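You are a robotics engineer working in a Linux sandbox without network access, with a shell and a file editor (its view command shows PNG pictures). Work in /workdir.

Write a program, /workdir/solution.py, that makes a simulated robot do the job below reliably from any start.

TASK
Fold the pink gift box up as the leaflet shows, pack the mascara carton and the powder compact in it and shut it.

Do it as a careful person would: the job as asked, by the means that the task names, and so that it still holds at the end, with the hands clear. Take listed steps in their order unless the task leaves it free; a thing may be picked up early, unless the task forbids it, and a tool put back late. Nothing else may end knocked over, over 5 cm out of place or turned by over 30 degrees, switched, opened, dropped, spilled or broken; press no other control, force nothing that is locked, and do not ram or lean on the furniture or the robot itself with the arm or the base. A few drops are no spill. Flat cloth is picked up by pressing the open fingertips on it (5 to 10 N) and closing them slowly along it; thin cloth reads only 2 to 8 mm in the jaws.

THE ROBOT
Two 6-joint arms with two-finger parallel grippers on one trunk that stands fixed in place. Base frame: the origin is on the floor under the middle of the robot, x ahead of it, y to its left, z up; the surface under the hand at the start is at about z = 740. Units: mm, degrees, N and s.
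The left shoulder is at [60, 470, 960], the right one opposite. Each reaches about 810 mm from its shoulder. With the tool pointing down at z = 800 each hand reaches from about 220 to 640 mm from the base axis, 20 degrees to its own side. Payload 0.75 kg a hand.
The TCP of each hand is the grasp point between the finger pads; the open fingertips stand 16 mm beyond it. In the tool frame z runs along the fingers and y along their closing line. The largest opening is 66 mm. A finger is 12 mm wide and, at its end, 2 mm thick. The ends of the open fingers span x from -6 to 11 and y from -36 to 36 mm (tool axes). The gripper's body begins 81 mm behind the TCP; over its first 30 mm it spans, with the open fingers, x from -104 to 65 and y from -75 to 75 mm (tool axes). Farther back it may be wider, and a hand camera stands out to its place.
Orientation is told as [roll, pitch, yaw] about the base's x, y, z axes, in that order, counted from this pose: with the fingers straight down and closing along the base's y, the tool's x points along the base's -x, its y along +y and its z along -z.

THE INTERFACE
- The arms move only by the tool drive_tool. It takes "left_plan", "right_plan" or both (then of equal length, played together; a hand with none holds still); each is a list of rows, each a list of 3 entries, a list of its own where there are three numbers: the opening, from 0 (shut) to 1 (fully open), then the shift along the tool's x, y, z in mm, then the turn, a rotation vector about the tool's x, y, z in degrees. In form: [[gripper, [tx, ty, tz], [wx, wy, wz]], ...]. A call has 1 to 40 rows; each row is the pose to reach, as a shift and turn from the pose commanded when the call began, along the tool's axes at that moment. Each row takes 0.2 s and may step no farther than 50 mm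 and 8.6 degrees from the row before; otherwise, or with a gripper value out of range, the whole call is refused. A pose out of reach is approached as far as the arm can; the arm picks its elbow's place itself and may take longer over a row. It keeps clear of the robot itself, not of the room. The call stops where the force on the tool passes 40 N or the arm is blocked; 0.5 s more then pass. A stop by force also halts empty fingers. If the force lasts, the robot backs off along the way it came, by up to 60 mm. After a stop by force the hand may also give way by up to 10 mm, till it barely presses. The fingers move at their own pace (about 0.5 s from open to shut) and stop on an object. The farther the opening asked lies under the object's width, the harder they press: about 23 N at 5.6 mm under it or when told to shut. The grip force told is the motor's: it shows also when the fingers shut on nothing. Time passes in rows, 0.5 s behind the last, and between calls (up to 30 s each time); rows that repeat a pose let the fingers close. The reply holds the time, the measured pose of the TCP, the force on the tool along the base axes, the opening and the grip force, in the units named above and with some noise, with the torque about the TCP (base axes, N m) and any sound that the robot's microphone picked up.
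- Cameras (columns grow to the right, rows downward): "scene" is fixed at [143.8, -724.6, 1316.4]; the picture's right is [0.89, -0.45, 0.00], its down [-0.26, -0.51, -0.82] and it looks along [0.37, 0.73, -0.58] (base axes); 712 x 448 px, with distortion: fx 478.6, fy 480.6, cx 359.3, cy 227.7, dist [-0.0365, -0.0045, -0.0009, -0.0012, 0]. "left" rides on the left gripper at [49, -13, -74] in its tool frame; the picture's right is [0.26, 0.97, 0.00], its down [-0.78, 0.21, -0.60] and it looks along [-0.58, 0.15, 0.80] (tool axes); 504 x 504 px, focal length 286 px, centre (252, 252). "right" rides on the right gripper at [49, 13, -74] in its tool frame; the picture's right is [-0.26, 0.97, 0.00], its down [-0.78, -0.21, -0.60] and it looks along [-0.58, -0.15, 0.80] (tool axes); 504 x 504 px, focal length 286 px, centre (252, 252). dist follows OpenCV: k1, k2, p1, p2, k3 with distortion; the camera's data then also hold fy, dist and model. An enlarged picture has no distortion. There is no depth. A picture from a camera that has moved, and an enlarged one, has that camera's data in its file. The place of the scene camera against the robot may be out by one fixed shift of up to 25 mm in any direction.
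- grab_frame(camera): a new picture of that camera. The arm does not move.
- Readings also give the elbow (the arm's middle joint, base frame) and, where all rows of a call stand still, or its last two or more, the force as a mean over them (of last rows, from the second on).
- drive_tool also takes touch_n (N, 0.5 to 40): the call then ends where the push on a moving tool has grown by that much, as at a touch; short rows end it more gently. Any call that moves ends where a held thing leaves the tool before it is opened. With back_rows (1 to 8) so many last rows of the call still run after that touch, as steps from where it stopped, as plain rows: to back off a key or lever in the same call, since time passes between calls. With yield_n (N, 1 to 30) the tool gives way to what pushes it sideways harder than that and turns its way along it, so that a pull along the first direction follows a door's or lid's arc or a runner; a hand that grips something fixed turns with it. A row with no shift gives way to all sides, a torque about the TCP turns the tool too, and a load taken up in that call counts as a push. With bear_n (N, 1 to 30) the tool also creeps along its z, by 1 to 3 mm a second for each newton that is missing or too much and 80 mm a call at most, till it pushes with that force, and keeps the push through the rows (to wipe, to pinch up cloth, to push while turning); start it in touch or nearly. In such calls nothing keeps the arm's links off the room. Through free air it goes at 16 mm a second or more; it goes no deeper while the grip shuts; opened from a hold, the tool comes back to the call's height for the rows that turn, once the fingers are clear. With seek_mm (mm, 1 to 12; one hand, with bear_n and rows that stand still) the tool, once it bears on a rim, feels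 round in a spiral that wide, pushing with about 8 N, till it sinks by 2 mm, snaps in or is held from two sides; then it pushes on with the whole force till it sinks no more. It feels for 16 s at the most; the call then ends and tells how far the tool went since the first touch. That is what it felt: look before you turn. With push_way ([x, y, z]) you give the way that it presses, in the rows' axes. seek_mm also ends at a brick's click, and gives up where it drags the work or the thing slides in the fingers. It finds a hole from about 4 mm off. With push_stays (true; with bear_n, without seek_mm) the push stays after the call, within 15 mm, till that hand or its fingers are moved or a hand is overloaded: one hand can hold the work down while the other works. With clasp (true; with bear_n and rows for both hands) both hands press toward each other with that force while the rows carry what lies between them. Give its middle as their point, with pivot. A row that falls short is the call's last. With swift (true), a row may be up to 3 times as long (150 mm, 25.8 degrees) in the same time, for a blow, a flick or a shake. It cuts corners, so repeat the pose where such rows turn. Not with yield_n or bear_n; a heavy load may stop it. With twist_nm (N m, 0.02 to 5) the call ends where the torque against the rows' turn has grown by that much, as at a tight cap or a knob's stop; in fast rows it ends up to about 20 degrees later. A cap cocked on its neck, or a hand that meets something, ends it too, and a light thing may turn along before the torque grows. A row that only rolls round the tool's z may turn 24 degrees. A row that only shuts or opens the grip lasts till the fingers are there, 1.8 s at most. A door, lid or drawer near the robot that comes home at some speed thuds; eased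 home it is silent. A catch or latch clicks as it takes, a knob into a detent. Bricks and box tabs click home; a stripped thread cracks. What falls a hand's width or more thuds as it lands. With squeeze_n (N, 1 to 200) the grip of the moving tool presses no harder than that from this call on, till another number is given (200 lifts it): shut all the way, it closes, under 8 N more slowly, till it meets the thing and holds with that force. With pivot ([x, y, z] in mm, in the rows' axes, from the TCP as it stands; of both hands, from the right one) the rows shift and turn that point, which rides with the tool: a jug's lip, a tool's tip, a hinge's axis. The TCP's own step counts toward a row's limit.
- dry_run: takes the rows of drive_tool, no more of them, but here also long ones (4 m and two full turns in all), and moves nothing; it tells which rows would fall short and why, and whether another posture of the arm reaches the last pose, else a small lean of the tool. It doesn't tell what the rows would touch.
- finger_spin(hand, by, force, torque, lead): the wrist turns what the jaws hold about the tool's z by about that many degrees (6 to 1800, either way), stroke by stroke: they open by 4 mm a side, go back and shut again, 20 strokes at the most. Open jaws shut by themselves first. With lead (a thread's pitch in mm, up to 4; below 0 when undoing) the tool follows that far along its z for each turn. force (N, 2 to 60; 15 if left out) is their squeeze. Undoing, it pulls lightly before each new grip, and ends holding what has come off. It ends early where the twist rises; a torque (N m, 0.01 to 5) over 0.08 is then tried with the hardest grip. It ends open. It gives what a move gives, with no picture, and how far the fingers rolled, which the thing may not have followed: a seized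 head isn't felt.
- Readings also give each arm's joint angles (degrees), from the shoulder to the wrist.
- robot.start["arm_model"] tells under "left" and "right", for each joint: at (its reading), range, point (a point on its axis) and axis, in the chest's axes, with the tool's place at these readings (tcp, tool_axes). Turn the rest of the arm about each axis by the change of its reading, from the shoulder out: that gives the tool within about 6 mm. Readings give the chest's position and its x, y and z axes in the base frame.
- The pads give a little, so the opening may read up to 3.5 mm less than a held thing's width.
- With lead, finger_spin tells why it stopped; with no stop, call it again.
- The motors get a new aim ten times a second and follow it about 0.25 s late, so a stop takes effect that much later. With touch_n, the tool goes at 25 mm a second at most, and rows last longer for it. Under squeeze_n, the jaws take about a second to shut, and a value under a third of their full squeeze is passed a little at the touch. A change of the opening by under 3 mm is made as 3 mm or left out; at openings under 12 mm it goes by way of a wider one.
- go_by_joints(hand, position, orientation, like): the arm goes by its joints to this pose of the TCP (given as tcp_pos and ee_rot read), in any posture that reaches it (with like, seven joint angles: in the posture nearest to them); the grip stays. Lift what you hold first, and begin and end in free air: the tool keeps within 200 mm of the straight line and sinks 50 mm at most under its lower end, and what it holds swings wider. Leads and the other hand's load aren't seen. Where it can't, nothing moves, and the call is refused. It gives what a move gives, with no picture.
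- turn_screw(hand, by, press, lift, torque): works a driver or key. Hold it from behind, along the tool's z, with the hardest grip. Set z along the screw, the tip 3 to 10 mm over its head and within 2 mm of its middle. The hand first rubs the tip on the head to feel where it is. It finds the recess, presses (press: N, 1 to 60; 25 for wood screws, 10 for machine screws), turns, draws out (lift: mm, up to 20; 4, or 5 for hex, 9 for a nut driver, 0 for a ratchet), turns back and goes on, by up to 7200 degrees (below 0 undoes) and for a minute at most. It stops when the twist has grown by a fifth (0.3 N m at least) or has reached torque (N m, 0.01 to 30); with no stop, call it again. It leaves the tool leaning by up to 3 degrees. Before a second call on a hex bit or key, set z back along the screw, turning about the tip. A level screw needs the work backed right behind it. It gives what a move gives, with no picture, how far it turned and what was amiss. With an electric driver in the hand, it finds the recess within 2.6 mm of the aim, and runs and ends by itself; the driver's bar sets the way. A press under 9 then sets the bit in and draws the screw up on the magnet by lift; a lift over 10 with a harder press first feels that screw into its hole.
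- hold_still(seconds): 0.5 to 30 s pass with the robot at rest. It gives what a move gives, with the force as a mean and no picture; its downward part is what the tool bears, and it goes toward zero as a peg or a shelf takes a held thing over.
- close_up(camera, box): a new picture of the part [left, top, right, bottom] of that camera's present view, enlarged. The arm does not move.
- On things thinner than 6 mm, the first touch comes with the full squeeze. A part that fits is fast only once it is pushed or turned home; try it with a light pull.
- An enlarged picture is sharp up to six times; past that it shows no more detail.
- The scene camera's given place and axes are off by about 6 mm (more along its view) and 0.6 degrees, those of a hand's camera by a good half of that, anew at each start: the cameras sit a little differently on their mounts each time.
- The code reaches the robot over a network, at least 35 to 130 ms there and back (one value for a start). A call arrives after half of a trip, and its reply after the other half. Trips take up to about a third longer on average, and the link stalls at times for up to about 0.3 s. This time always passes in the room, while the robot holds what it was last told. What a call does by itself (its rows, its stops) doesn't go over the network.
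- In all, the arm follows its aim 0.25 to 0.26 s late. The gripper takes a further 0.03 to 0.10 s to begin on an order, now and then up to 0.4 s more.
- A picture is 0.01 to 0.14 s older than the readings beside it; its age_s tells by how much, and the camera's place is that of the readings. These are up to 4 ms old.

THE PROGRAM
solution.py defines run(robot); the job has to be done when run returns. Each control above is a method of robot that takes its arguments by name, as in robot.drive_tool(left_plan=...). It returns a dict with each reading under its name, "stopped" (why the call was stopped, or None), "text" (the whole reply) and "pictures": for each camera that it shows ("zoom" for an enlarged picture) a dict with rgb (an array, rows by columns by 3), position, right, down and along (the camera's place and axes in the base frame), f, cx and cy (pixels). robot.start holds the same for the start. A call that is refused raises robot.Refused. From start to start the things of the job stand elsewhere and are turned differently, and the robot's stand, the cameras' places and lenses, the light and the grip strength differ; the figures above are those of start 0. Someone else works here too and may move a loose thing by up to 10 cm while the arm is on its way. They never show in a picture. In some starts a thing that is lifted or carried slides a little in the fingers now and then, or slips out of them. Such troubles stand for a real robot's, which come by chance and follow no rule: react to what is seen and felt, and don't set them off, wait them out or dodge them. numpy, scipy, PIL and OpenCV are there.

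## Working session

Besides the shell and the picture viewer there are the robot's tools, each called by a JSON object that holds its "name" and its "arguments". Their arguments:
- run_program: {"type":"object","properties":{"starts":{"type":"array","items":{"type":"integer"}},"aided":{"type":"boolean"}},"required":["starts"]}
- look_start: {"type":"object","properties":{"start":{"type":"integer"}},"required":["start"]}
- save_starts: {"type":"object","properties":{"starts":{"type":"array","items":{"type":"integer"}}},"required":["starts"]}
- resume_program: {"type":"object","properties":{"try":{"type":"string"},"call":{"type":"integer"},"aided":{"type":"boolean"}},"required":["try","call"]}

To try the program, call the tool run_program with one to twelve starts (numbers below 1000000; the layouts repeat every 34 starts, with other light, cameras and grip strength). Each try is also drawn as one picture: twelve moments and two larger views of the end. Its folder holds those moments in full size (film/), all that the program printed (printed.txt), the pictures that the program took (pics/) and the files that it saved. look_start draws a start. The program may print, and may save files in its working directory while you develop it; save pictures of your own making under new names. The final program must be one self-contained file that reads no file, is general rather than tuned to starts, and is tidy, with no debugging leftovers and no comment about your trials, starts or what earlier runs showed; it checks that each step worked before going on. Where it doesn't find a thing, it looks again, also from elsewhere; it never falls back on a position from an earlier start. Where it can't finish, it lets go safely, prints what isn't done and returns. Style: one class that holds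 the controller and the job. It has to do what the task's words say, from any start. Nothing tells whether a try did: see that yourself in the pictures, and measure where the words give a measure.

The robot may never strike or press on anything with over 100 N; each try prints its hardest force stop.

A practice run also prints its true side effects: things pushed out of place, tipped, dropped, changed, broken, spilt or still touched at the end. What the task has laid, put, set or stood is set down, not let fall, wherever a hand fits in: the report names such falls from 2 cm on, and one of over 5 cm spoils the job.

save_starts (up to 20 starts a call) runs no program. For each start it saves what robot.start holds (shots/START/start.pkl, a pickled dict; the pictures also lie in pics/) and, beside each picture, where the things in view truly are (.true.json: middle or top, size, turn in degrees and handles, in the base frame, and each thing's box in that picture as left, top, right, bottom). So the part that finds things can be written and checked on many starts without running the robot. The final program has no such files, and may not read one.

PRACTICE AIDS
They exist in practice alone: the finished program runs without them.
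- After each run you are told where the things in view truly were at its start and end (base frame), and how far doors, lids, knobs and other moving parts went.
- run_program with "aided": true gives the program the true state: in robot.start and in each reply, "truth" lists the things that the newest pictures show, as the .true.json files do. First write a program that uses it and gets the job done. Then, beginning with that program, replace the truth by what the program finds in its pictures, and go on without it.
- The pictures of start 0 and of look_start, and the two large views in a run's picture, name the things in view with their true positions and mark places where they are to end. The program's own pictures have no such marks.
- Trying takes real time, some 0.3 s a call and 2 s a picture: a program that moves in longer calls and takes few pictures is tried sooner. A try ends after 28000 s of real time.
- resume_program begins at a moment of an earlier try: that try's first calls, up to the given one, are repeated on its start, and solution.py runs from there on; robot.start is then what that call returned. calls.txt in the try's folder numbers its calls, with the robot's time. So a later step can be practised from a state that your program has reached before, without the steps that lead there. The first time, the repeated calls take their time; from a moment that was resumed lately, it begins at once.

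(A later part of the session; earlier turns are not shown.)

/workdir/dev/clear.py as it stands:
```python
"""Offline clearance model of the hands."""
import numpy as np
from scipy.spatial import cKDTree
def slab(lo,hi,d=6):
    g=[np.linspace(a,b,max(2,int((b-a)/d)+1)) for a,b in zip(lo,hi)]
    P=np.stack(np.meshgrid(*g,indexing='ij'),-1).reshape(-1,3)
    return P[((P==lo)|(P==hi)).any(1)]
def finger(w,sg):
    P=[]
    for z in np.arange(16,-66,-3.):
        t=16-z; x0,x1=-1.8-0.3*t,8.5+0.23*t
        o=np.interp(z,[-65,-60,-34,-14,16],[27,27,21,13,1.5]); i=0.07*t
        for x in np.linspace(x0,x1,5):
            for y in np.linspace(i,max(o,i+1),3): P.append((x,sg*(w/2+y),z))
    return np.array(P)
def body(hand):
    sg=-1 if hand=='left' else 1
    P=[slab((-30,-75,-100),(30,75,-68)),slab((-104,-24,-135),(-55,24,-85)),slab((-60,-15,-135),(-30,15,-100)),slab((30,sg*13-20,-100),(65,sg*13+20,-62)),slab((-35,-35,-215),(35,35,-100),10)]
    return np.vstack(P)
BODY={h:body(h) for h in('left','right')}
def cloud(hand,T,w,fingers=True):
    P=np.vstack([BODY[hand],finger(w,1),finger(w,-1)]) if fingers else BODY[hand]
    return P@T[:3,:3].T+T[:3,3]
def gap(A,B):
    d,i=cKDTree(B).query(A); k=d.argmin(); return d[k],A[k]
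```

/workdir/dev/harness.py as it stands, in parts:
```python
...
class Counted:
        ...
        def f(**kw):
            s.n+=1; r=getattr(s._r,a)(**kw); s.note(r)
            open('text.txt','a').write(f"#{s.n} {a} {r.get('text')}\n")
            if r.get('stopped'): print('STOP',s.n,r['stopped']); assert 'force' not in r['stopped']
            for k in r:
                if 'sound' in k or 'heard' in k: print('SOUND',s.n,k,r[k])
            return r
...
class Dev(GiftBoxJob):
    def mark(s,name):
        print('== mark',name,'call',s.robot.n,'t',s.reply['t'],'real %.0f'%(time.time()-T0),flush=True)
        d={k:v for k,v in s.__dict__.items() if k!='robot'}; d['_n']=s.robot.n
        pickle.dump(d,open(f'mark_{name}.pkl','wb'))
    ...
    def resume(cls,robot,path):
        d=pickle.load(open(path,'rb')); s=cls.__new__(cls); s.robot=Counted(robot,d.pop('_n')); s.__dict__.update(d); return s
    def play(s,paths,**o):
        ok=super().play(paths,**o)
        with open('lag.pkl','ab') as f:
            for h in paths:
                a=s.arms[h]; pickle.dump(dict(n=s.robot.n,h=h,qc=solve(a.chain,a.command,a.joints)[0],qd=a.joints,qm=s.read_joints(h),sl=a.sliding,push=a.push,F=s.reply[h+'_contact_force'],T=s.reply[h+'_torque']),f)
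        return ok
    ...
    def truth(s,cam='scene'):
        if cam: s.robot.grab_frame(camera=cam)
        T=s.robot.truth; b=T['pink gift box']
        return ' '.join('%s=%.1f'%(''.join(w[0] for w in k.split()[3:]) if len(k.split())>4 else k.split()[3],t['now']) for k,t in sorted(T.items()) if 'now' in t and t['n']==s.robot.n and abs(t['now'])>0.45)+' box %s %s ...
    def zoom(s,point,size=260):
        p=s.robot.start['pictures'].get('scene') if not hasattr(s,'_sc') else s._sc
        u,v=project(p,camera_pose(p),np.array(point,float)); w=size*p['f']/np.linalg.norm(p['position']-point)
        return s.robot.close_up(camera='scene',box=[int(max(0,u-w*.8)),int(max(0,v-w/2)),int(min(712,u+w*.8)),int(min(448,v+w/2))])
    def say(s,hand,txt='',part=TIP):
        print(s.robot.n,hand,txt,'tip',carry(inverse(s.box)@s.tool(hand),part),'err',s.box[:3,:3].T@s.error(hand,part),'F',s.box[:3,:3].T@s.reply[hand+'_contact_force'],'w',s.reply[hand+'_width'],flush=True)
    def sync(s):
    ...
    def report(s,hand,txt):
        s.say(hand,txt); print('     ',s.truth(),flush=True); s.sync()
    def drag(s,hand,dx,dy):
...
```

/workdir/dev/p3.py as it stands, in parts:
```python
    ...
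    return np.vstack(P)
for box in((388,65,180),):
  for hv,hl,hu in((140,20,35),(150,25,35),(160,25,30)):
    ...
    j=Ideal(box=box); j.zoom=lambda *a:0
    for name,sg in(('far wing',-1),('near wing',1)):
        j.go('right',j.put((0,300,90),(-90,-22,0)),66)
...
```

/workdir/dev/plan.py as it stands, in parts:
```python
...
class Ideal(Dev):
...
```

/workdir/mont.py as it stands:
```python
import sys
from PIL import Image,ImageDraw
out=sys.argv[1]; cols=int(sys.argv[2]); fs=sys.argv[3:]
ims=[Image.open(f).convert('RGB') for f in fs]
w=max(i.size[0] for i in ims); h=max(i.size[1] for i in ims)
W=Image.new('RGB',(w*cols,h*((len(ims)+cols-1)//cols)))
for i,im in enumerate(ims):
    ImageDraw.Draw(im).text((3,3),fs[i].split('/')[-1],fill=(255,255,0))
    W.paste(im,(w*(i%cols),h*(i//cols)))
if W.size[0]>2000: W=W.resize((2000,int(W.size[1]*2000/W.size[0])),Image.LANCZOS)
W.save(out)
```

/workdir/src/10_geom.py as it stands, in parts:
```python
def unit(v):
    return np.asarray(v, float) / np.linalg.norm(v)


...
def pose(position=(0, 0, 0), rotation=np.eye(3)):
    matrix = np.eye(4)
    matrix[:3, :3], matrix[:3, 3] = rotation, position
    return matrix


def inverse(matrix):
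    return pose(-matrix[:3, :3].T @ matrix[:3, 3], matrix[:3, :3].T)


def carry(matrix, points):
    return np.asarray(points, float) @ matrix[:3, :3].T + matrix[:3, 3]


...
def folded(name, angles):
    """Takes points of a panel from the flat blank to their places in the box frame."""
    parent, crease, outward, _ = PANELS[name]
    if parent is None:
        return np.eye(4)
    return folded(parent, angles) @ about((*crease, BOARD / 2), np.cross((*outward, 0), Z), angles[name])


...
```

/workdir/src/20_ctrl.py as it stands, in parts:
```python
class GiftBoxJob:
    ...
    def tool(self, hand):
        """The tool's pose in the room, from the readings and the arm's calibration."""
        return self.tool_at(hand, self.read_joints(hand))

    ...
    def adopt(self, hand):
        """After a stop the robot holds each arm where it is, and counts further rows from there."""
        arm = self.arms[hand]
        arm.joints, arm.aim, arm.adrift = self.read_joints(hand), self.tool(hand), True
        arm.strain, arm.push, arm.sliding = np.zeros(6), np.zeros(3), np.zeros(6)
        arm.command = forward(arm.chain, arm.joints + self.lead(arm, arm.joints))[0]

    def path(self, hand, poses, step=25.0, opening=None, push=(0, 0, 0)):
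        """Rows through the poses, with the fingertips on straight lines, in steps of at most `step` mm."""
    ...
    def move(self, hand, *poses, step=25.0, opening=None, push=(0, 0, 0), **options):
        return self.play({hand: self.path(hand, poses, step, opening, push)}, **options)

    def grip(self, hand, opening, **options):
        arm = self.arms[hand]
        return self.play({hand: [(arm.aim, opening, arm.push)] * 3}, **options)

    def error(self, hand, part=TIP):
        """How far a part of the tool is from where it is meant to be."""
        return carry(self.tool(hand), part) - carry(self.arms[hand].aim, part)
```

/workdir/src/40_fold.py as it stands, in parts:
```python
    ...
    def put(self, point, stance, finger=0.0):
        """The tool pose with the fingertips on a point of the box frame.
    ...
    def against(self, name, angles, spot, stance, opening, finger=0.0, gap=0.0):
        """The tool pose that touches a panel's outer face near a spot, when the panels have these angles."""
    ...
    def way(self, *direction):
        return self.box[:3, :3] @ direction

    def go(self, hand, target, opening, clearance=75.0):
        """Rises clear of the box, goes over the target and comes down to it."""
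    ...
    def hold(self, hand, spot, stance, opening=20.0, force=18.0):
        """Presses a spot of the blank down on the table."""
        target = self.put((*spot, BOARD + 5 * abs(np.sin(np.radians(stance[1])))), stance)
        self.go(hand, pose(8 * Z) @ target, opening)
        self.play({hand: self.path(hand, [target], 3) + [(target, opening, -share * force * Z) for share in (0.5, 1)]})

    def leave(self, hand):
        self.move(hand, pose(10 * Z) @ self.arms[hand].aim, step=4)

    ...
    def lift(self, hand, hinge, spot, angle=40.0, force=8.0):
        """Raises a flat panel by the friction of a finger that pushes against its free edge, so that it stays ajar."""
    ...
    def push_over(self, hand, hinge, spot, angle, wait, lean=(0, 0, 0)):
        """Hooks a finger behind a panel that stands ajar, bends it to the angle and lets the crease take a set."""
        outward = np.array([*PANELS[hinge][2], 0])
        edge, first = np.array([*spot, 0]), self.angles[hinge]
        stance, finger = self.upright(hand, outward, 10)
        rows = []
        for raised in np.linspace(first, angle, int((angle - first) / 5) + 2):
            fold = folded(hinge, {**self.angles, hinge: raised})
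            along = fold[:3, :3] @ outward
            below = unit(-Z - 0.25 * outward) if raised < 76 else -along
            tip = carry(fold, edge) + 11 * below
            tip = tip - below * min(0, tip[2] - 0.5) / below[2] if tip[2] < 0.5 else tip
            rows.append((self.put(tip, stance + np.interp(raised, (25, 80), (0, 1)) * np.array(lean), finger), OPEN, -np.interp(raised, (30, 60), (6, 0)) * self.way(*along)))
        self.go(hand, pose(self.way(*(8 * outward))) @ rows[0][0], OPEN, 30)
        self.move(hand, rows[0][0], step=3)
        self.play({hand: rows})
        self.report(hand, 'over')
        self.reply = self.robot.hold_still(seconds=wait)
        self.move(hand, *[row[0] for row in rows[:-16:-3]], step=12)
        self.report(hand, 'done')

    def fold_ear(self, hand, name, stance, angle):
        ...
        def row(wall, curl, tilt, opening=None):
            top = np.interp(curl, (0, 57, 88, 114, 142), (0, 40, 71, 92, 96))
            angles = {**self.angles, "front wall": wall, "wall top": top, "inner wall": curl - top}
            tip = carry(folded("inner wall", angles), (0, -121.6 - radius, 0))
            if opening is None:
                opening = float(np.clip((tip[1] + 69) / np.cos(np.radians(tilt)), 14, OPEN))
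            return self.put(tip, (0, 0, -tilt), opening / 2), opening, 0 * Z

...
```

```bash
cd /workdir/dev; sed -i 's/for box in((388,65,180),):/for box in((385,100,180),):/' p3.py; python3 p3.py | grep -v -E "low|^done"
```

```text
--- (385, 100, 180) 140 20 35
hold jstep=-6l reach=21r range=20l2 j5=41r hands=102[  9. 171. 171.] body z=63l platform=105l leaflet x=-407r
tray 23.060901207869783
lift jstep=-9r reach=20r range=10r2 j5=41r hands=19[  2. 165. 117.] body z=78r platform=153r leaflet x=-534r
over jstep=-5r reach=9r range=5r2 j5=46r hands=28[  2. 167. 111.] body z=36r platform=167r leaflet x=-539r
hold jstep=-6r reach=32l range=11l2 j5=41r hands=31[  2. 171.  99.] body z=63l platform=105l leaflet x=-479r
tray 23.06090120786978
lift jstep=-7r reach=165r range=20r6 j5=41r hands=18[ 40. 130. 111.] body z=80r platform=35r leaflet x=-404r
over jstep=-21r reach=175r range=12r6 j5=12r hands=26[ 40. 132. 105.] body z=36r platform=30r leaflet x=-404r
hold jstep=-9r reach=32l range=13l2 j5=17r hands=45[-28. 171.  99.] body z=63l platform=86r leaflet x=-464l
lift jstep=-4r reach=150r range=34r2 j5=41r hands=18[-33. 167. 111.] body z=80r platform=153r leaflet x=-456r
over jstep=-5r reach=163r range=35r2 j5=34r hands=15[ -6. 171.  99.] body z=76r platform=153r leaflet x=-456r
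--- (385, 100, 180) 150 25 35
hold jstep=-6l reach=21r range=20l2 j5=37l hands=100[  9. 173. 174.] body z=51l platform=105l leaflet x=-407r
tray 19.608857728827953
lift jstep=-9r reach=20r range=10r2 j5=41r hands=19[  2. 165. 119.] body z=78r platform=153r leaflet x=-534r
over jstep=-5r reach=9r range=5r2 j5=46r hands=27[  2. 168. 113.] body z=36r platform=167r leaflet x=-539r
hold jstep=-6r reach=38l range=12l2 j5=38l hands=31[  2. 173. 102.] body z=51l platform=105l leaflet x=-479r
tray 19.60885772882795
lift jstep=-7r reach=165r range=20r6 j5=41r hands=18[ 40. 131. 110.] body z=80r platform=35r leaflet x=-404r
over jstep=-21r reach=175r range=12r6 j5=12r hands=25[ 40. 133. 104.] body z=36r platform=30r leaflet x=-404r
hold jstep=-9r reach=38l range=13l2 j5=17r hands=44[-28. 173. 102.] body z=51l platform=86r leaflet x=-466l
lift jstep=-4r reach=150r range=34r2 j5=41r hands=16[-33. 173. 102.] body z=80r platform=153r leaflet x=-456r
over jstep=-5r reach=163r range=35r2 j5=34r hands=14[ -6. 173. 102.] body z=76r platform=153r leaflet x=-456r
--- (385, 100, 180) 160 25 30
hold jstep=-6l reach=21r range=18l2 j5=39l hands=90[  4. 183. 174.] body z=51l platform=110l leaflet x=-407r
tray 15.551700509364135
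lift jstep=-9r reach=20r range=10r2 j5=41r hands=13[ -3. 175. 119.] body z=78r platform=153r leaflet x=-534r
over jstep=-5r reach=9r range=5r2 j5=46r hands=20[ -3. 178. 113.] body z=36r platform=167r leaflet x=-539r
hold jstep=-6r reach=33l range=11l2 j5=40l hands=21[ -3. 183. 102.] body z=51l platform=110l leaflet x=-479r
tray 15.551700509364132
lift jstep=-7r reach=165r range=20r6 j5=41r hands=12[ 45. 141. 110.] body z=80r platform=35r leaflet x=-404r
over jstep=-21r reach=175r range=12r6 j5=12r hands=18[ 45. 143. 104.] body z=36r platform=30r leaflet x=-404r
hold jstep=-9r reach=33l range=12l2 j5=17r hands=34[-23. 183. 102.] body z=51l platform=86r leaflet x=-461l
lift jstep=-4r reach=150r range=34r2 j5=41r hands=6[-33. 183. 102.] body z=80r platform=153r leaflet x=-456r
over jstep=-5r reach=163r range=35r2 j5=34r hands=4[-13. 183. 102.] body z=76r platform=153r leaflet x=-456r
```

```bash
cd /workdir; cat >> src/40_fold.py <<'E'

    def take_front(self, hand):
        self.go(hand, self.put((0, -63.2, 26), (0, 0, 0)), 34.0)
        self.grip(hand, 0.0)

    def raise_lid(self, hand):
        arc = [self.against("flap", {"back wall": wall, "lid": min(8, wall / 2)}, (0, 259), (-90, -45, 0), 0.0)
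               for wall in np.linspace(0, 85, 24)]
        self.go(hand, pose(self.way(0, 30, 0)) @ arc[0], 0.0)
        self.move(hand, arc[0], step=6)
        inward = lambda place: -unit(carry(place, TIP) - carry(self.box, (0, 66.6, 0)))
        for part in (arc[:8], arc[8:16], arc[16:]):
            self.play({hand: [(place, 0.0, 3 * inward(place)) for place in part]})
            self.report(hand, 'lid')
        self.reply = self.robot.hold_still(seconds=4)
        self.move(hand, *[pose(-25 * inward(place)) @ place for place in arc[:8:-2]], step=15)
        self.report(hand, 'let go')
E
cat > solution.py <<'E'
import sys; sys.path.insert(0,'/workdir/dev')
from harness import *
def run(robot):
    j=Dev.resume(robot,'/workdir/runs/032_start31/mark_rolled.pkl')
    j.adopt('left'); j.adopt('right')
    j.go('right',j.put((0,200,90),(-90,-22,0)),66); j.report('right','away')
    j.take_front('left'); j.report('left','taken')
    j.move('left',pose((0,88-j.box[1,3],2))@j.arms['left'].aim,step=10); j.grip('left',34); j.report('left','slid')
    j.mark('slid')
    for name,sg in(('far wing',-1),('near wing',1)):
        j.hold('left',(-sg*35,146),(90,-24,0),66,25)
        for k in range(3):
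            j.lift('right',name,(sg*123.3,198)); j.truth('right'); j.report('right','lifted')
            if j.angles[name]>5: break
        j.push_over('right',name,(sg*123.3,198),162,5,(0,-25,0))
        j.go('right',j.put((0,300,90),(-90,-22,0)),66); j.leave('left')
    j.mark('wings')
    j.hold('left',(0,146),(90,-24,0),66,25)
    for k in range(3):
        j.lift('right','flap',(0,290)); j.truth('right'); j.report('right','lifted')
        if j.angles['flap']>5: break
    j.push_over('right','flap',(0,290),108,5,(0,0,25))
    j.go('right',j.put((0,300,90),(-90,-22,0)),66); j.leave('left')
    j.mark('flap')
    j.take_front('left'); j.report('left','taken'); j.zoom(carry(j.box,(0,100,0)),330)
    j.raise_lid('right'); j.zoom(carry(j.box,(0,50,50)),330)
    j.mark('raised')
E
```

```text
(no output)
```

{"name": "resume_program", "arguments": {"try": "032_start31", "call": 300, "aided": true}}

```text
start 31: the program ran to its end; ended at 610 s after 129 calls; force stops 0; side effects: giftbox front is still touched; giftbox inner is still touched; picture: runs/033_start31/film.png
truly, at the start (base frame, mm): pink gift box middle [386.0, -6.0, 741.0], turned -179.0 degrees; mascara carton middle [551.0, 197.0, 749.0], turned 11.0 degrees; pink gift box inside top [386.0, -8.0, 743.0], turned -179.0 degrees; powder compact middle [409.0, 224.0, 749.0], turned 161.0 degrees; pink gift box inner wall middle [383.0, 149.0, 741.0], turned to -0.0 degrees (shut 90.0, open 0.0); pink gift box wall top middle [383.0, 119.0, 741.0], turned to -0.0 degrees (shut 90.0, open 0.0); pink gift box front wall middle [384.0, 88.0, 741.0], turned to -0.0 degrees (shut 90.0, open 0.0); pink gift box back wall middle [388.0, -100.0, 741.0], turned to -0.0 degrees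 (shut 90.0, open 0.0); pink gift box right side middle [277.0, -8.0, 741.0], turned to -0.0 degrees (shut 90.0, open 0.0); pink gift box right back ear middle [279.0, -101.0, 741.0], turned to 0.0 degrees (shut 90.0, open 0.0); pink gift box right front ear middle [275.0, 84.0, 741.0], turned to -0.0 degrees (shut 90.0, open 0.0); pink gift box left front ear middle [493.0, 89.0, 741.0], turned to -0.0 degrees (shut 90.0, open 0.0); pink gift box lid middle [390.0, -189.0, 741.0], turned to -0.0 degrees (shut 90.0, open 0.0); pink gift box left side middle [495.0, -4.0, 741.0], turned to -0.0 degrees (shut 90.0, open 0.0); pink gift box left back ear middle [497.0, -96.0, 741.0], turned to 0.0 degrees (shut 90.0, open 0.0); pink gift box right lid wing middle [292.0, -194.0, 741.0], turned to 0.0 degrees (shut 90.0, open 0.0)
truly, at the end (base frame, mm): pink gift box middle [385.0, 92.0, 741.0], turned 180.0 degrees; mascara carton middle [551.0, 197.0, 749.0], turned 11.0 degrees; pink gift box inside top [385.0, 90.0, 743.0], turned 180.0 degrees; powder compact middle [409.0, 224.0, 749.0], turned 161.0 degrees; pink gift box inner wall middle [385.0, 152.0, 770.0], turned to 100.6 degrees (shut 90.0, open 0.0); pink gift box front wall middle [385.0, 158.0, 769.0], turned to 89.9 degrees (shut 90.0, open 0.0); pink gift box wall top middle [385.0, 155.0, 797.0], turned to 79.8 degrees (shut 90.0, open 0.0); pink gift box left front ear middle [438.0, 155.0, 770.0], turned to 89.6 degrees (shut 90.0, open 0.0); pink gift box right front ear middle [333.0, 155.0, 770.0], turned to 89.6 degrees (shut 90.0, open 0.0); pink gift box left side middle [467.0, 91.0, 769.0], turned to 88.8 degrees (shut 90.0, open 0.0); pink gift box right side middle [303.0, 92.0, 769.0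], turned to 88.8 degrees (shut 90.0, open 0.0); pink gift box lid flap middle [383.0, -165.0, 761.0], turned to 59.7 degrees (shut 90.0, open 0.0); pink gift box left back ear middle [438.0, 20.0, 770.0], turned to 75.2 degrees (shut 90.0, open 0.0); pink gift box right back ear middle [331.0, 23.0, 770.0], turned to 77.7 degrees (shut 90.0, open 0.0); pink gift box right lid wing middle [308.0, -94.0, 762.0], turned to 95.7 degrees (shut 90.0, open 0.0); pink gift box lid middle [383.0, -92.0, 742.0], turned to -0.0 degrees (shut 90.0, open 0.0)
truly, parts that move: pink gift box inner wall turns from 90 (shut) to 0 (open) degrees: -0 at the start, -0 to 106.2 on the way, 100.6 at the end; pink gift box wall top turns from 90 (shut) to 0 (open) degrees: -0 at the start, -0 to 97 on the way, 79.8 at the end; pink gift box front wall turns from 90 (shut) to 0 (open) degrees: -0 at the start, -0 to 90.4 on the way, 89.9 at the end; pink gift box back wall turns from 90 (shut) to 0 (open) degrees: -0 at the start, -0.1 to 4.3 on the way, 0 at the end; pink gift box right side turns from 90 (shut) to 0 (open) degrees: -0 at the start, -0 to 90 on the way, 88.8 at the end; pink gift box right back ear turns from 90 (shut) to 0 (open) degrees: 0 at the start, 0 to 79.8 on the way, 77.7 at the end; pink gift box right front ear turns from 90 (shut) to 0 (open) degrees: -0 at the start, -0 to 90 on the way, 89.6 at the end; pink gift box left front ear turns from 90 (shut) to 0 (open) degrees: -0 at the start, -0 to 90 on the way, 89.6 at the end
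199.   19.5] err [ 2.2 -1.4  0.5] F [6.9 4.1 6.2] w 65.9
      iw=100.2 lbe=75.1 lfe=89.6 llw=81.2 ls=88.7 rbe=77.7 rlw=162.8 rs=88.7 wt=78.9 box [387.0, 85.0, 742.0] 180.0 tilt 0
365 right done tip [ 36.7 201.2  39.4] err [-1.3  0.8 -2.2] F [-5.6 -5.2 -3.4] w 65.5
      fw=89.6 iw=100.2 lbe=75.1 lfe=89.6 llw=81.2 ls=88.7 rbe=77.7 rlw=106.8 rs=88.7 box [387.0, 85.0, 742.0] 180.0 tilt 0
== mark wings call 370 t 526.2 real 141
   low [ 1.6 -1.5  1. ]
384 right lifted tip [ -0.5 266.8  27.2] err [-0.5 -0.3 -0.7] F [-5.9 -6.5 -3.5] w 65.5
      iw=100.2 lbe=75.1 lfe=89.6 llw=81.2 ls=88.7 lf=0.5 rbe=77.7 rlw=95.7 rs=88.7 wt=78.9 box [385.0, 88.0, 742.0] 180.0 tilt 0
   low [0.1 1.  0.2]
395 right lifted tip [ -0.2 266.9  27.7] err [-0.2 -0.3 -0.2] F [-5.5 -4.9 -2.1] w 65.5
      iw=100.2 lbe=75.1 lfe=89.6 llw=81.2 ls=88.7 lf=11.0 rbe=77.7 rlw=95.7 rs=88.7 wt=78.9 box [385.0, 88.0, 742.0] 180.0 tilt 0
401 right over tip [ -1.7 211.   52. ] err [-1.7  2.8 -1.6] F [6.  7.9 2.5] w 65.9
      iw=100.2 lbe=75.1 lfe=89.6 llw=81.2 ls=88.7 lf=104.1 rbe=77.7 rlw=95.7 rs=88.7 wt=78.9 box [385.0, 88.0, 742.0] 180.0 tilt 0
404 right done tip [  0.9 241.8  36. ] err [ 0.9  0.2 -0.4] F [6.1 4.5 1. ] w 65.5
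      iw=100.2 lbe=75.1 lfe=89.6 llw=81.2 ls=88.7 lf=59.7 rbe=77.7 rlw=95.7 rs=88.7 wt=78.9 box [385.0, 88.0, 742.0] 180.0 tilt 0
== mark flap call 409 t 581.6 real 205
413 left taken tip [ -0.6 -66.3  26.2] err [-0.6 -3.1  0.2] F [0.1 0.5 2.3] w 8.2
      iw=100.6 lbe=75.2 lfe=89.6 llw=81.2 ls=88.8 lf=59.6 rbe=77.7 rfe=89.6 rs=88.8 wt=79.8 box [384.0, 91.0, 742.0] 179.0 tilt 0
420 right lid tip [  2.  222.2 106.9] err [ 2.   0.  -1.8] F [ 1.3  1.7 -3.7] w 0.0
      fw=89.9 iw=100.6 lbe=75.2 lfe=89.6 llw=81.2 ls=88.8 lf=59.7 rfe=89.6 rlw=95.7 rs=88.8 wt=79.8 box [385.0, 92.0, 741.0] 180.0 tilt 0
422 right lid tip [  6.8 150.2 165.1] err [ 3.3  2.2 -5.2] F [6.9 5.  0.8] w 0.0
      fw=89.9 iw=100.6 lbe=75.2 lfe=89.6 ls=88.8 rbe=77.7 rfe=89.6 rlw=95.7 rs=88.8 wt=79.8 box [385.0, 92.0, 741.0] 180.0 tilt 0
424 right lid tip [  3.5  57.3 179.8] err [ 1.6  2.8 -8.6] F [ 6.1  6.5 -0.4] w 0.0
      fw=89.9 iw=100.6 lbe=75.2 lfe=89.6 ls=88.8 rbe=77.7 rfe=89.6 rlw=95.7 rs=88.8 wt=79.8 box [385.0, 92.0, 741.0] 180.0 tilt 0
427 right let go tip [  5.  227.1 142.7] err [-0.2  1.1 -1.9] F [-0.7 -0.5  2.7] w 0.0
      fw=89.9 iw=100.6 lbe=75.2 lfe=89.6 ls=88.8 lf=59.7 rbe=77.7 rfe=89.6 rlw=95.7 rs=88.8 wt=79.8 box [385.0, 92.0, 741.0] 180.0 tilt 0
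== mark raised call 429 t 610.3 real 245
```

```bash
cd /workdir; head -24 runs/033_start31/printed.txt | sed 's/iw=100.. //; s/lfe=89.. //; s/rfe=89.. //;s/ tilt 0//' | cut -c1-170; python3 mont.py pics/m.png 2 $(ls runs/033_start31/pics/*zoom.png | tail -2)
```

```text
304 right away tip [  0.2 200.2  89.6] err [ 0.2  0.2 -0.4] F [-6.3 -3.5 -2.2] w 65.5
      fw=89.6 iw=101.2 lbe=75.1 ls=88.8 rs=88.8 wt=77.9 box [387.0, -45.0, 741.0] 180.0
310 left taken tip [ -0.5 -63.9  26.5] err [-0.5 -0.7  0.5] F [ 0.7 -1.8  3.2] w 8.2
      fw=89.7 iw=101.4 lbe=75.1 ls=88.8 rs=88.8 wt=79.0 box [387.0, -44.0, 741.0] -180.0
313 left slid tip [   0.3 -191.5   28.7] err [ 0.3 -0.1  0.7] F [-3.   5.  -3.5] w 34.3
      fw=89.6 lbe=75.1 ls=88.7 rbe=77.7 rs=88.7 wt=78.9 box [387.0, 85.0, 742.0] -180.0
== mark slid call 314 t 442.0 real 40
   low [-1.2  0.9 -0.3]
328 right lifted tip [-100.4  198.9   29. ] err [0.  0.9 1.1] F [11.9  8.7  2.3] w 65.5
      lbe=75.1 llw=13.4 ls=88.7 rbe=77.7 rs=88.7 wt=78.9 box [387.0, 84.0, 742.0] 180.0
334 right over tip [-14.2 199.5  23.3] err [-3.2 -0.9  4.3] F [-4.8 -2.4  4.7] w 65.9
      lbe=75.1 llw=155.7 ls=88.7 rbe=77.7 rs=88.7 wt=78.9 box [387.0, 84.0, 742.0] 180.0
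337 right done tip [-37.8 201.1  41.8] err [0.2 0.6 0.2] F [7.7 4.3 1.6] w 65.5
      lbe=75.1 llw=103.2 ls=88.7 rbe=77.7 rs=88.7 wt=78.9 box [387.0, 84.0, 742.0] 180.0
   low [ 0.5 -0.7  0.1]
356 right lifted tip [100.2 198.4  27.4] err [-0.3  0.4 -0.4] F [-2.1 -1.1  3.3] w 65.5
      lbe=75.1 llw=81.2 ls=88.7 rbe=77.7 rlw=13.7 rs=88.7 wt=78.9 box [387.0, 85.0, 742.0] 180.0
362 right over tip [ 13.2 199.   19.5] err [ 2.2 -1.4  0.5] F [6.9 4.1 6.2] w 65.9
      lbe=75.1 llw=81.2 ls=88.7 rbe=77.7 rlw=162.8 rs=88.7 wt=78.9 box [387.0, 85.0, 742.0] 180.0
365 right done tip [ 36.7 201.2  39.4] err [-1.3  0.8 -2.2] F [-5.6 -5.2 -3.4] w 65.5
      fw=89.6 lbe=75.1 llw=81.2 ls=88.7 rbe=77.7 rlw=106.8 rs=88.7 box [387.0, 85.0, 742.0] 180.0
== mark wings call 370 t 526.2 real 141
   low [ 1.6 -1.5  1. ]
384 right lifted tip [ -0.5 266.8  27.2] err [-0.5 -0.3 -0.7] F [-5.9 -6.5 -3.5] w 65.5
```

View /workdir/pics/m.png

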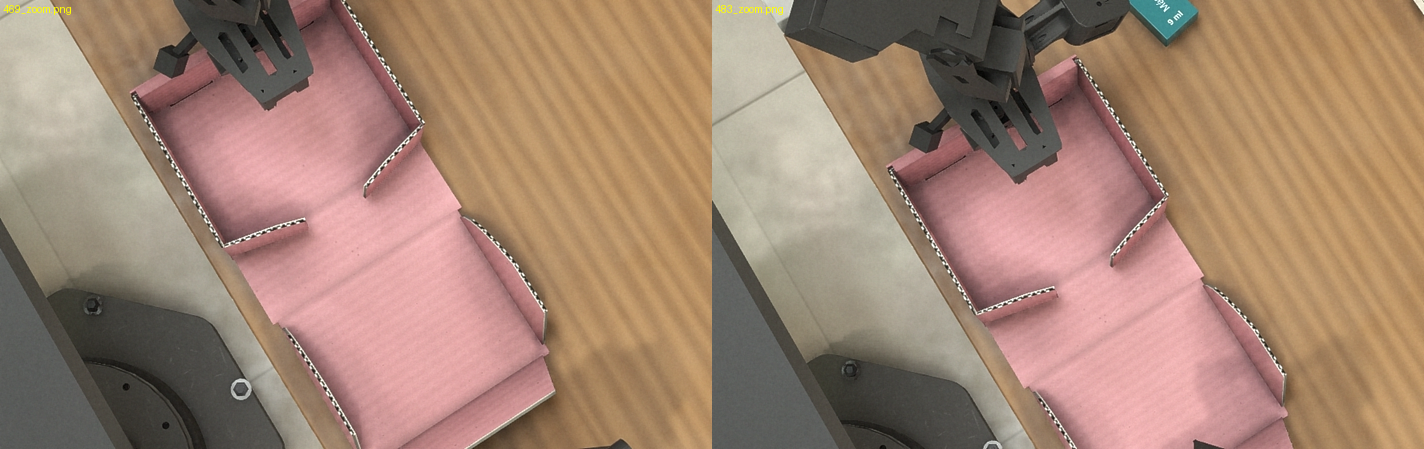

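```bash
cd /workdir; python3 - <<'E'
s=open('src/40_fold.py').read()
s=s.replace('''        for part in (arc[:8], arc[8:16], arc[16:]):
            self.play({hand: [(place, 0.0, 3 * inward(place)) for place in part]})
            self.report(hand, 'lid')''','''        for part in (arc[:1], arc[1:2], arc[2:4], arc[4:8], arc[8:16], arc[16:]):
            self.play({hand: [(place, 0.0, 3 * inward(place)) for place in part]})
            self.report(hand, 'lid'); self.zoom(carry(self.box, (0, 170, 50)), 260)''')
s=s.replace("self.move(hand, *[row[0] for row in rows[:-16:-3]], step=12)","self.move(hand, *[row[0] for row in rows[:len(rows) // 3:-3]], step=12)")
open('src/40_fold.py','w').write(s)
s=open('dev/harness.py').read()
s=s.replace("        return ' '.join('%s=%.1f'","        old=getattr(s,'_old',{}); s._old={k:t['now'] for k,t in T.items() if 'now' in t}\n        return ' '.join('%s=%.1f'").replace("abs(t['now'])>0.45","abs(t['now']-old.get(k,0))>0.45").replace("+' box %s %s tilt %s'%(b['centre'],b['yaw'],b.get('tilt'))","+' box %.0f %.0f %.0f %s'%(*b['centre'][:2],b['yaw'],b.get('tilt') or '')")
s=s.replace("""        print(s.robot.n,hand,txt,'tip',carry(inverse(s.box)@s.tool(hand),part),'err',s.box[:3,:3].T@s.error(hand,part),'F',s.box[:3,:3].T@s.reply[hand+'_contact_force'],'w',s.reply[hand+'_width'],flush=True)""","""        f=lambda v:','.join('%.0f'%x for x in v)
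        print(s.robot.n,hand[0],txt,'tip',f(carry(inverse(s.box)@s.tool(hand),part)),'err',f(s.box[:3,:3].T@s.error(hand,part)),'F',f(s.box[:3,:3].T@s.reply[hand+'_contact_force']),'w %.0f'%s.reply[hand+'_width'],end=end,flush=True)""").replace("def say(s,hand,txt='',part=TIP):","def say(s,hand,txt='',part=TIP,end='\\n'):").replace("s.say(hand,txt); print('     ',s.truth(),flush=True)","s.say(hand,txt,end=' | '); print(s.truth(),flush=True)")
open('dev/harness.py','w').write(s)
E
cat > solution.py <<'E'
import sys; sys.path.insert(0,'/workdir/dev')
from harness import *
def run(robot):
    j=Dev.resume(robot,'/workdir/runs/033_start31/mark_raised.pkl')
    for n in('far','near'): j.fold_ear('right',n+' back ear',(-90,-22,0),158)
    j.mark('ears')
    j.raise_lid('right')
    j.mark('raised')
E
```

```text
(no output)
```

{"name": "resume_program", "arguments": {"try": "033_start31", "call": 429, "aided": true}}

```text
start 31: the program ran to its end; ended at 670 s after 41 calls; force stops 0; side effects: giftbox front is still touched; giftbox inner is still touched; picture: runs/034_start31/film.png
truly, at the start (base frame, mm): pink gift box middle [386.0, -6.0, 741.0], turned -179.0 degrees; mascara carton middle [551.0, 197.0, 749.0], turned 11.0 degrees; pink gift box inside top [386.0, -8.0, 743.0], turned -179.0 degrees; powder compact middle [409.0, 224.0, 749.0], turned 161.0 degrees; pink gift box inner wall middle [383.0, 149.0, 741.0], turned to -0.0 degrees (shut 90.0, open 0.0); pink gift box wall top middle [383.0, 119.0, 741.0], turned to -0.0 degrees (shut 90.0, open 0.0); pink gift box front wall middle [384.0, 88.0, 741.0], turned to -0.0 degrees (shut 90.0, open 0.0); pink gift box back wall middle [388.0, -100.0, 741.0], turned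 to -0.0 degrees (shut 90.0, open 0.0); pink gift box right side middle [277.0, -8.0, 741.0], turned to -0.0 degrees (shut 90.0, open 0.0); pink gift box right back ear middle [279.0, -101.0, 741.0], turned to 0.0 degrees (shut 90.0, open 0.0); pink gift box right front ear middle [275.0, 84.0, 741.0], turned to -0.0 degrees (shut 90.0, open 0.0); pink gift box left front ear middle [493.0, 89.0, 741.0], turned to -0.0 degrees (shut 90.0, open 0.0); pink gift box lid middle [390.0, -189.0, 741.0], turned to -0.0 degrees (shut 90.0, open 0.0); pink gift box left side middle [495.0, -4.0, 741.0], turned to -0.0 degrees (shut 90.0, open 0.0); pink gift box left back ear middle [497.0, -96.0, 741.0], turned to 0.0 degrees (shut 90.0, open 0.0); pink gift box right lid wing middle [292.0, -194.0, 741.0], turned to 0.0 degrees (shut 90.0, open 0.0)
truly, at the end (base frame, mm): pink gift box middle [385.0, 92.0, 741.0], turned 180.0 degrees; mascara carton middle [551.0, 197.0, 749.0], turned 11.0 degrees; pink gift box inside top [385.0, 90.0, 743.0], turned 180.0 degrees; pink gift box inner wall middle [385.0, 152.0, 771.0], turned to 100.6 degrees (shut 90.0, open 0.0); pink gift box front wall middle [385.0, 158.0, 769.0], turned to 89.8 degrees (shut 90.0, open 0.0); pink gift box wall top middle [385.0, 155.0, 797.0], turned to 79.8 degrees (shut 90.0, open 0.0); pink gift box right front ear middle [333.0, 155.0, 770.0], turned to 89.6 degrees (shut 90.0, open 0.0); pink gift box left side middle [467.0, 91.0, 769.0], turned to 88.8 degrees (shut 90.0, open 0.0); pink gift box right side middle [303.0, 92.0, 769.0], turned to 88.8 degrees (shut 90.0, open 0.0); pink gift box lid flap middle [383.0, -165.0, 761.0], turned to 59.7 degrees (shut 90.0, open 0.0); pink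 gift box left back ear middle [437.0, 30.0, 770.0], turned to 94.8 degrees (shut 90.0, open 0.0); pink gift box right back ear middle [332.0, 30.0, 770.0], turned to 92.6 degrees (shut 90.0, open 0.0); pink gift box right lid wing middle [309.0, -94.0, 762.0], turned to 95.7 degrees (shut 90.0, open 0.0); pink gift box lid middle [384.0, -92.0, 742.0], turned to -0.0 degrees (shut 90.0, open 0.0); pink gift box left lid wing middle [464.0, -95.0, 762.0], turned to 81.2 degrees (shut 90.0, open 0.0); pink gift box back wall middle [384.0, -3.0, 742.0], turned to 0.0 degrees (shut 90.0, open 0.0)
truly, parts that move: pink gift box inner wall turns from 90 (shut) to 0 (open) degrees: -0 at the start, -0 to 101.4 on the way, 100.6 at the end; pink gift box wall top turns from 90 (shut) to 0 (open) degrees: -0 at the start, -0 to 79.9 on the way, 79.8 at the end; pink gift box front wall turns from 90 (shut) to 0 (open) degrees: -0 at the start, -0 to 89.9 on the way, 89.8 at the end; pink gift box back wall turns from 90 (shut) to 0 (open) degrees: -0 at the start, -0.1 to 0.1 on the way, 0 at the end; pink gift box right side turns from 90 (shut) to 0 (open) degrees: -0 at the start, -0 to 88.8 on the way, 88.8 at the end; pink gift box right back ear turns from 90 (shut) to 0 (open) degrees: 0 at the start, 0 to 155.8 on the way, 92.6 at the end; pink gift box right front ear turns from 90 (shut) to 0 (open) degrees: -0 at the start, -0 to 89.6 on the way, 89.6 at the end; pink gift box left front ear turns from 90 (shut) to 0 (open) degrees: -0 at the start, -0 to 89.6 on the way, 89.6 at the end
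433 r over tip -54,26,24 err -0,2,-0 F 11,14,3 w 0 | fw=89.9 iw=100.6 lbe=159.6 lfe=89.6 llw=81.2 ls=88.8 rbe=77.7 rfe=89.6 rlw=95.7 rs=88.8 wt=79.8 box 385 92 180 
436 r done tip -35,65,25 err 0,0,-0 F -8,-11,-4 w 0 | lbe=97.9 box 385 92 180 
441 r over tip 51,25,24 err -2,1,-0 F 5,11,2 w 0 | lbe=94.8 rbe=155.3 box 385 92 180 
444 r done tip 35,64,24 err 0,0,-1 F -6,-10,-3 w 0 | rbe=98.7 box 385 92 180 
== mark ears call 445 t 645.4 real 247
450 r lid tip -0,255,11 err -0,-2,0 F 3,2,-2 w 0 | lid=1.2 rbe=92.6 box 385 92 180 
453 r lid tip 1,254,26 err 1,-2,-2 F -6,-2,-6 w 0 | lid=3.6 box 385 92 180 
456 r lid tip 1,247,57 err 1,-0,-3 F 2,2,-4 w 0 | lid=8.4 box 385 92 180 
459 r lid tip 2,222,107 err 2,-1,-2 F 0,1,-5 w 0 | lid=-0.0 box 385 92 180 
462 r lid tip 5,149,165 err 5,2,-5 F 5,6,1 w 0 |  box 385 92 180 
465 r lid tip 2,57,181 err 2,3,-7 F 6,7,-0 w 0 |  box 385 92 180 
469 r let go tip -1,225,144 err -1,0,-1 F -1,-1,3 w 0 |  box 385 92 180 
== mark raised call 470 t 669.5 real 289
```

```bash
cd /workdir; python3 mont.py pics/m.png 4 $(ls runs/034_start31/pics/*zoom.png | head -4)
```

```text
(no output)
```

View /workdir/pics/m.png

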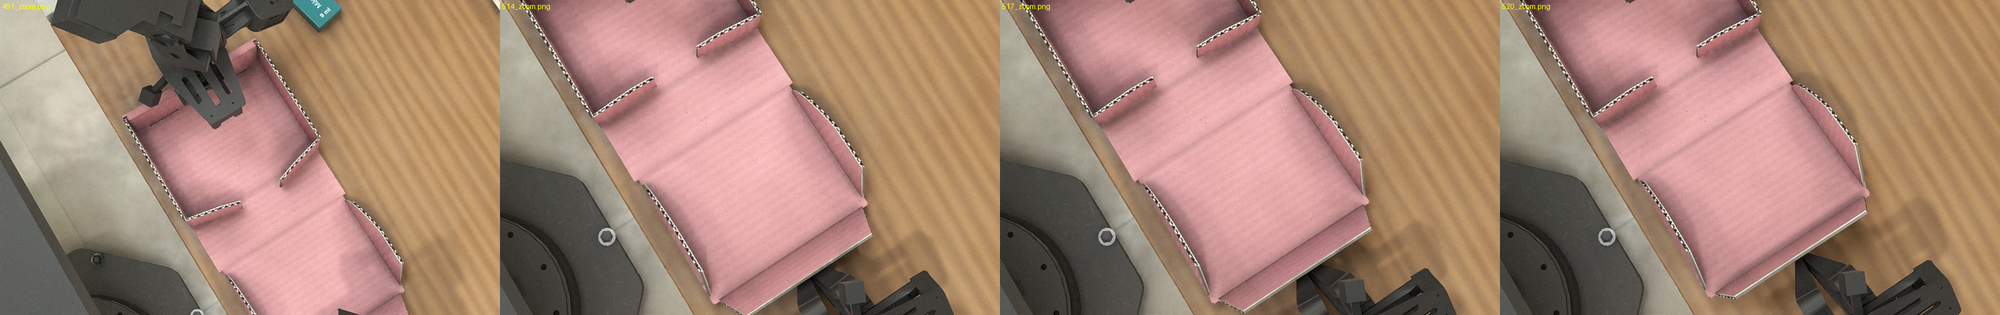

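```bash
cd /workdir; python3 - <<'E'
s=open('src/40_fold.py').read()
a=s.index("    def raise_lid")
s=s[:a]+'''    def raise_lid(self, hand):
        """Takes the flap and raises the back wall by it, so that the lid stays slanting."""
        def at(wall):
            flap = np.interp(wall, (0, 25, 75), (self.angles["flap"], 55, 40))
            point = carry(folded("flap", {"back wall": wall, "lid": 0, "flap": flap}), (0, 263, BOARD / 2))
            return self.put(point, (0, 0, 90 - wall - flap))
        self.go(hand, pose(-40 * at(0)[:3, 2]) @ at(0), 30.0)
        self.move(hand, at(0), step=8)
        self.grip(hand, 0.0)
        self.report(hand, 'flap taken')
        self.move(hand, *[at(wall) for wall in np.linspace(0, 75, 26)[1:]], step=12)
        self.report(hand, 'lid up'); self.zoom(carry(self.box, (0, 60, 80)), 330)
        self.reply = self.robot.hold_still(seconds=4)
        self.move(hand, *[at(wall) for wall in np.linspace(75, 45, 8)[1:]], step=15)
        self.grip(hand, 30.0)
        self.move(hand, pose(-45 * at(45)[:3, 2]) @ at(45), step=12)
        self.report(hand, 'let go')

    def close_lid(self, pusher, tucker):
        """Bends the lid over with one hand, and tucks the flap in with the other."""
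        def on_lid(wall, lid, along=40.0):
            tip = carry(folded("lid", {"back wall": wall, "lid": lid}), (0, 121.5 + along, 0))
            tilt = np.interp(lid, (55, 75), (45, 35))
            opening = float(np.clip((70 - tip[1]) / np.cos(np.radians(tilt)), 14, OPEN))
            return self.put(tip, (0, 0, tilt), -opening / 2), opening, 0 * Z

        def on_flap(lid, flap, gap=0.0):
            return self.against("flap", {"back wall": 90, "lid": lid, "flap": flap}, (0, 269), (90, -48, 0), 0.0, gap=gap), 0.0, 0 * Z

        self.go(tucker, self.put((0, -80, 48), (90, -48, 0)), 0.0, 90)
        self.move(tucker, self.put((0, -71, 48), (90, -48, 0)), step=4)
        self.go(pusher, self.put((0, 265, 95), (0, 0, 45)), 14.0, 200)
        self.move(pusher, on_lid(50, 0, 70)[0], step=10)
        self.report(pusher, 'at lid')
        self.play({pusher: [on_lid(wall, 0, 96 / np.sin(np.radians(wall)) - 55) for wall in np.linspace(52, 90, 12)]})
        self.report(pusher, 'upright'); self.zoom(carry(self.box, (0, 0, 60)), 300)
        self.play({pusher: [on_lid(90, lid) for lid in np.linspace(4, 32, 8)]})
        self.report(pusher, 'over')
        self.play({pusher: [on_lid(90, lid) for lid in np.linspace(36, 58, 7)]})
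        self.report(pusher, 'over'); self.zoom(carry(self.box, (0, 0, 60)), 300)
        self.mark('over')
        flap = self.angles["flap"]
        self.move(tucker, self.put((0, -115, 70), (90, -48, 0)), self.put((0, -110, 135), (90, -48, 0)), on_flap(58, flap, 14)[0], step=12)
        self.play({tucker: [on_flap(58, angle) for angle in np.linspace(flap - 15, 108, 16)]})
        self.report(tucker, 'flap in'); self.zoom(carry(self.box, (0, 0, 60)), 300)
        lids = np.linspace(60, 74, 8)
        self.play({tucker: [on_flap(lid, 108) for lid in lids], pusher: [on_lid(90, lid) for lid in lids]})
        self.report(tucker, 'tucked'); self.zoom(carry(self.box, (0, 0, 60)), 300)
        self.mark('tucked')
        self.move(tucker, pose(self.way(0, -25, 15)) @ self.arms[tucker].aim, self.put((0, -75, 115), (90, -30, 0)), self.put((0, -40, 105), (90, -20, 0)), step=8)
        self.report(tucker, 'above')
        self.play({tucker: [(self.put((0, -42, z), (90, -20, 0)), 0.0, -down * Z) for z, down in np.linspace((98, 0), (60, 10), 10)]})
        self.report(tucker, 'home'); self.zoom(carry(self.box, (0, 0, 60)), 300)
        self.reply = self.robot.hold_still(seconds=5)
        self.move(pusher, pose(self.way(0, 30, 40)) @ self.arms[pusher].aim, step=8)
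        self.move(tucker, pose(60 * Z) @ self.arms[tucker].aim, step=6)
        self.report(tucker, 'free')
'''
open('src/40_fold.py','w').write(s)
E
cat > dev/p3.py <<'E'
from plan import *
for y in(-20,-50,10):
    j=Ideal(box=(385,y,180)); j.zoom=lambda *a:0; j.angles['flap']=60; print(y)
    try:
        j.take_front('left'); j.raise_lid('right'); j.grip('left',34); j.close_lid('right','left')
    except Exception as e: print(e)
E
cd dev; python3 p3.py | cut -c1-150 | head -19; python3 p3.py | grep -E "^-?[0-9]|lid up|can't|at lid|flap in"| cut -c1-150 | tail -8
```

```text
-20
flap taken jstep=-9r reach=28r range=20l2 j5=36r hands=49[ 12. -28. 257.] body z=53r platform=153r leaflet x=-459r
lid up jstep=-7r reach=27r range=19r5 j5=36r hands=17[ 22. -28. 257.] body z=67r platform=153r leaflet x=-454r
let go jstep=-9r reach=45r range=26r5 j5=68r hands=35[-28. -28. 257.] body z=221r platform=200r leaflet x=-404r
at lid jstep=-5r reach=53l range=20l2 j5=36l hands=115[-33.  12. 206.] body z=36l platform=140l leaflet x=-447l
upright jstep=-1r reach=200r range=43r2 j5=38r hands=148[  0. -68.  52.] body z=98r platform=161r leaflet x=-440r
over jstep=-0r reach=192r range=40r2 j5=37r hands=123[  0. -68.  52.] body z=88r platform=158r leaflet x=-443r
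over jstep=-3r reach=185r range=37r2 j5=35r hands=104[  0. -68.  52.] body z=71r platform=155r leaflet x=-450r
== over 
flap in jstep=-3l reach=168l range=34l2 j5=36l hands=81[  0. -45. 103.] body z=40l platform=140l leaflet x=-430l
tucked jstep=-2r reach=169r range=35l2 j5=33r hands=80[  0. -46.  99.] body z=58l platform=140l leaflet x=-450r
== tucked 
above jstep=-11l reach=96l range=35l2 j5=36l hands=67[-33. -19. 202.] body z=57l platform=140l leaflet x=-424l
home jstep=-1l reach=98l range=31l2 j5=45l hands=48[-33. -11. 167.] body z=122l platform=145l leaflet x=-413l
free jstep=-1r reach=94l range=31l2 j5=34r hands=55[-33. -11. 154.] body z=85r platform=146l leaflet x=-446r
-50
flap taken jstep=-10r reach=29r range=15l2 j5=37r hands=24[ 12. -28. 257.] body z=53r platform=153r leaflet x=-460r
lid up jstep=-7r reach=50r range=24r5 j5=37r hands=17[ 22. -28. 257.] body z=67r platform=153r leaflet x=-454r
let go jstep=-7r reach=67r range=30r5 j5=67r hands=35[-28. -28. 257.] body z=221r platform=200r leaflet x=-404r
-50
lid up jstep=-7r reach=50r range=24r5 j5=37r hands=17[ 22. -28. 257.] body z=67r platform=153r leaflet x=-454r
at lid jstep=-5r reach=29l range=15l2 j5=34l hands=115[ -9.  12. 206.] body z=36l platform=140l leaflet x=-447l
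flap in jstep=-3l reach=148l range=32l2 j5=35l hands=81[  0. -45. 103.] body z=40l platform=140l leaflet x=-430l
10
lid up jstep=-10r reach=4r range=11r5 j5=34r hands=17[ 22. -28. 257.] body z=67r platform=153r leaflet x=-454r
at lid jstep=-5r reach=76l range=25l2 j5=38l hands=115[ -9.  12. 206.] body z=36l platform=140l leaflet x=-447l
flap in jstep=-3l reach=187l range=36l2 j5=37l hands=81[  0. -45. 103.] body z=40l platform=140l leaflet x=-430l
```

```bash
cd /workdir; sed -i 's/(0, 25, 75), (self.angles\["flap"\], 55, 40)/(0, 25, 72), (self.angles["flap"], 55, 35)/; s/np.linspace(0, 75, 26)/np.linspace(0, 72, 25)/; s/np.linspace(75, 45, 8)/np.linspace(72, 45, 8)/' src/40_fold.py
cat > solution.py <<'E'
import sys; sys.path.insert(0,'/workdir/dev')
from harness import *
def run(robot):
    j=Dev.resume(robot,'/workdir/runs/034_start31/mark_ears.pkl')
    j.go('right',j.put((0,330,90),(-90,-22,0)),66)
    j.move('left',pose((0,-15-j.box[1,3],2))@j.arms['left'].aim,step=10); j.report('left','slid')
    j.mark('slid')
    j.raise_lid('right')
    j.grip('left',34); j.report('left','open')
    j.mark('raised')
    j.close_lid('right','left')
    j.robot.hold_still(seconds=10); j.report('left','later')
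    j.mark('shut')
E
```

```text
(no output)
```

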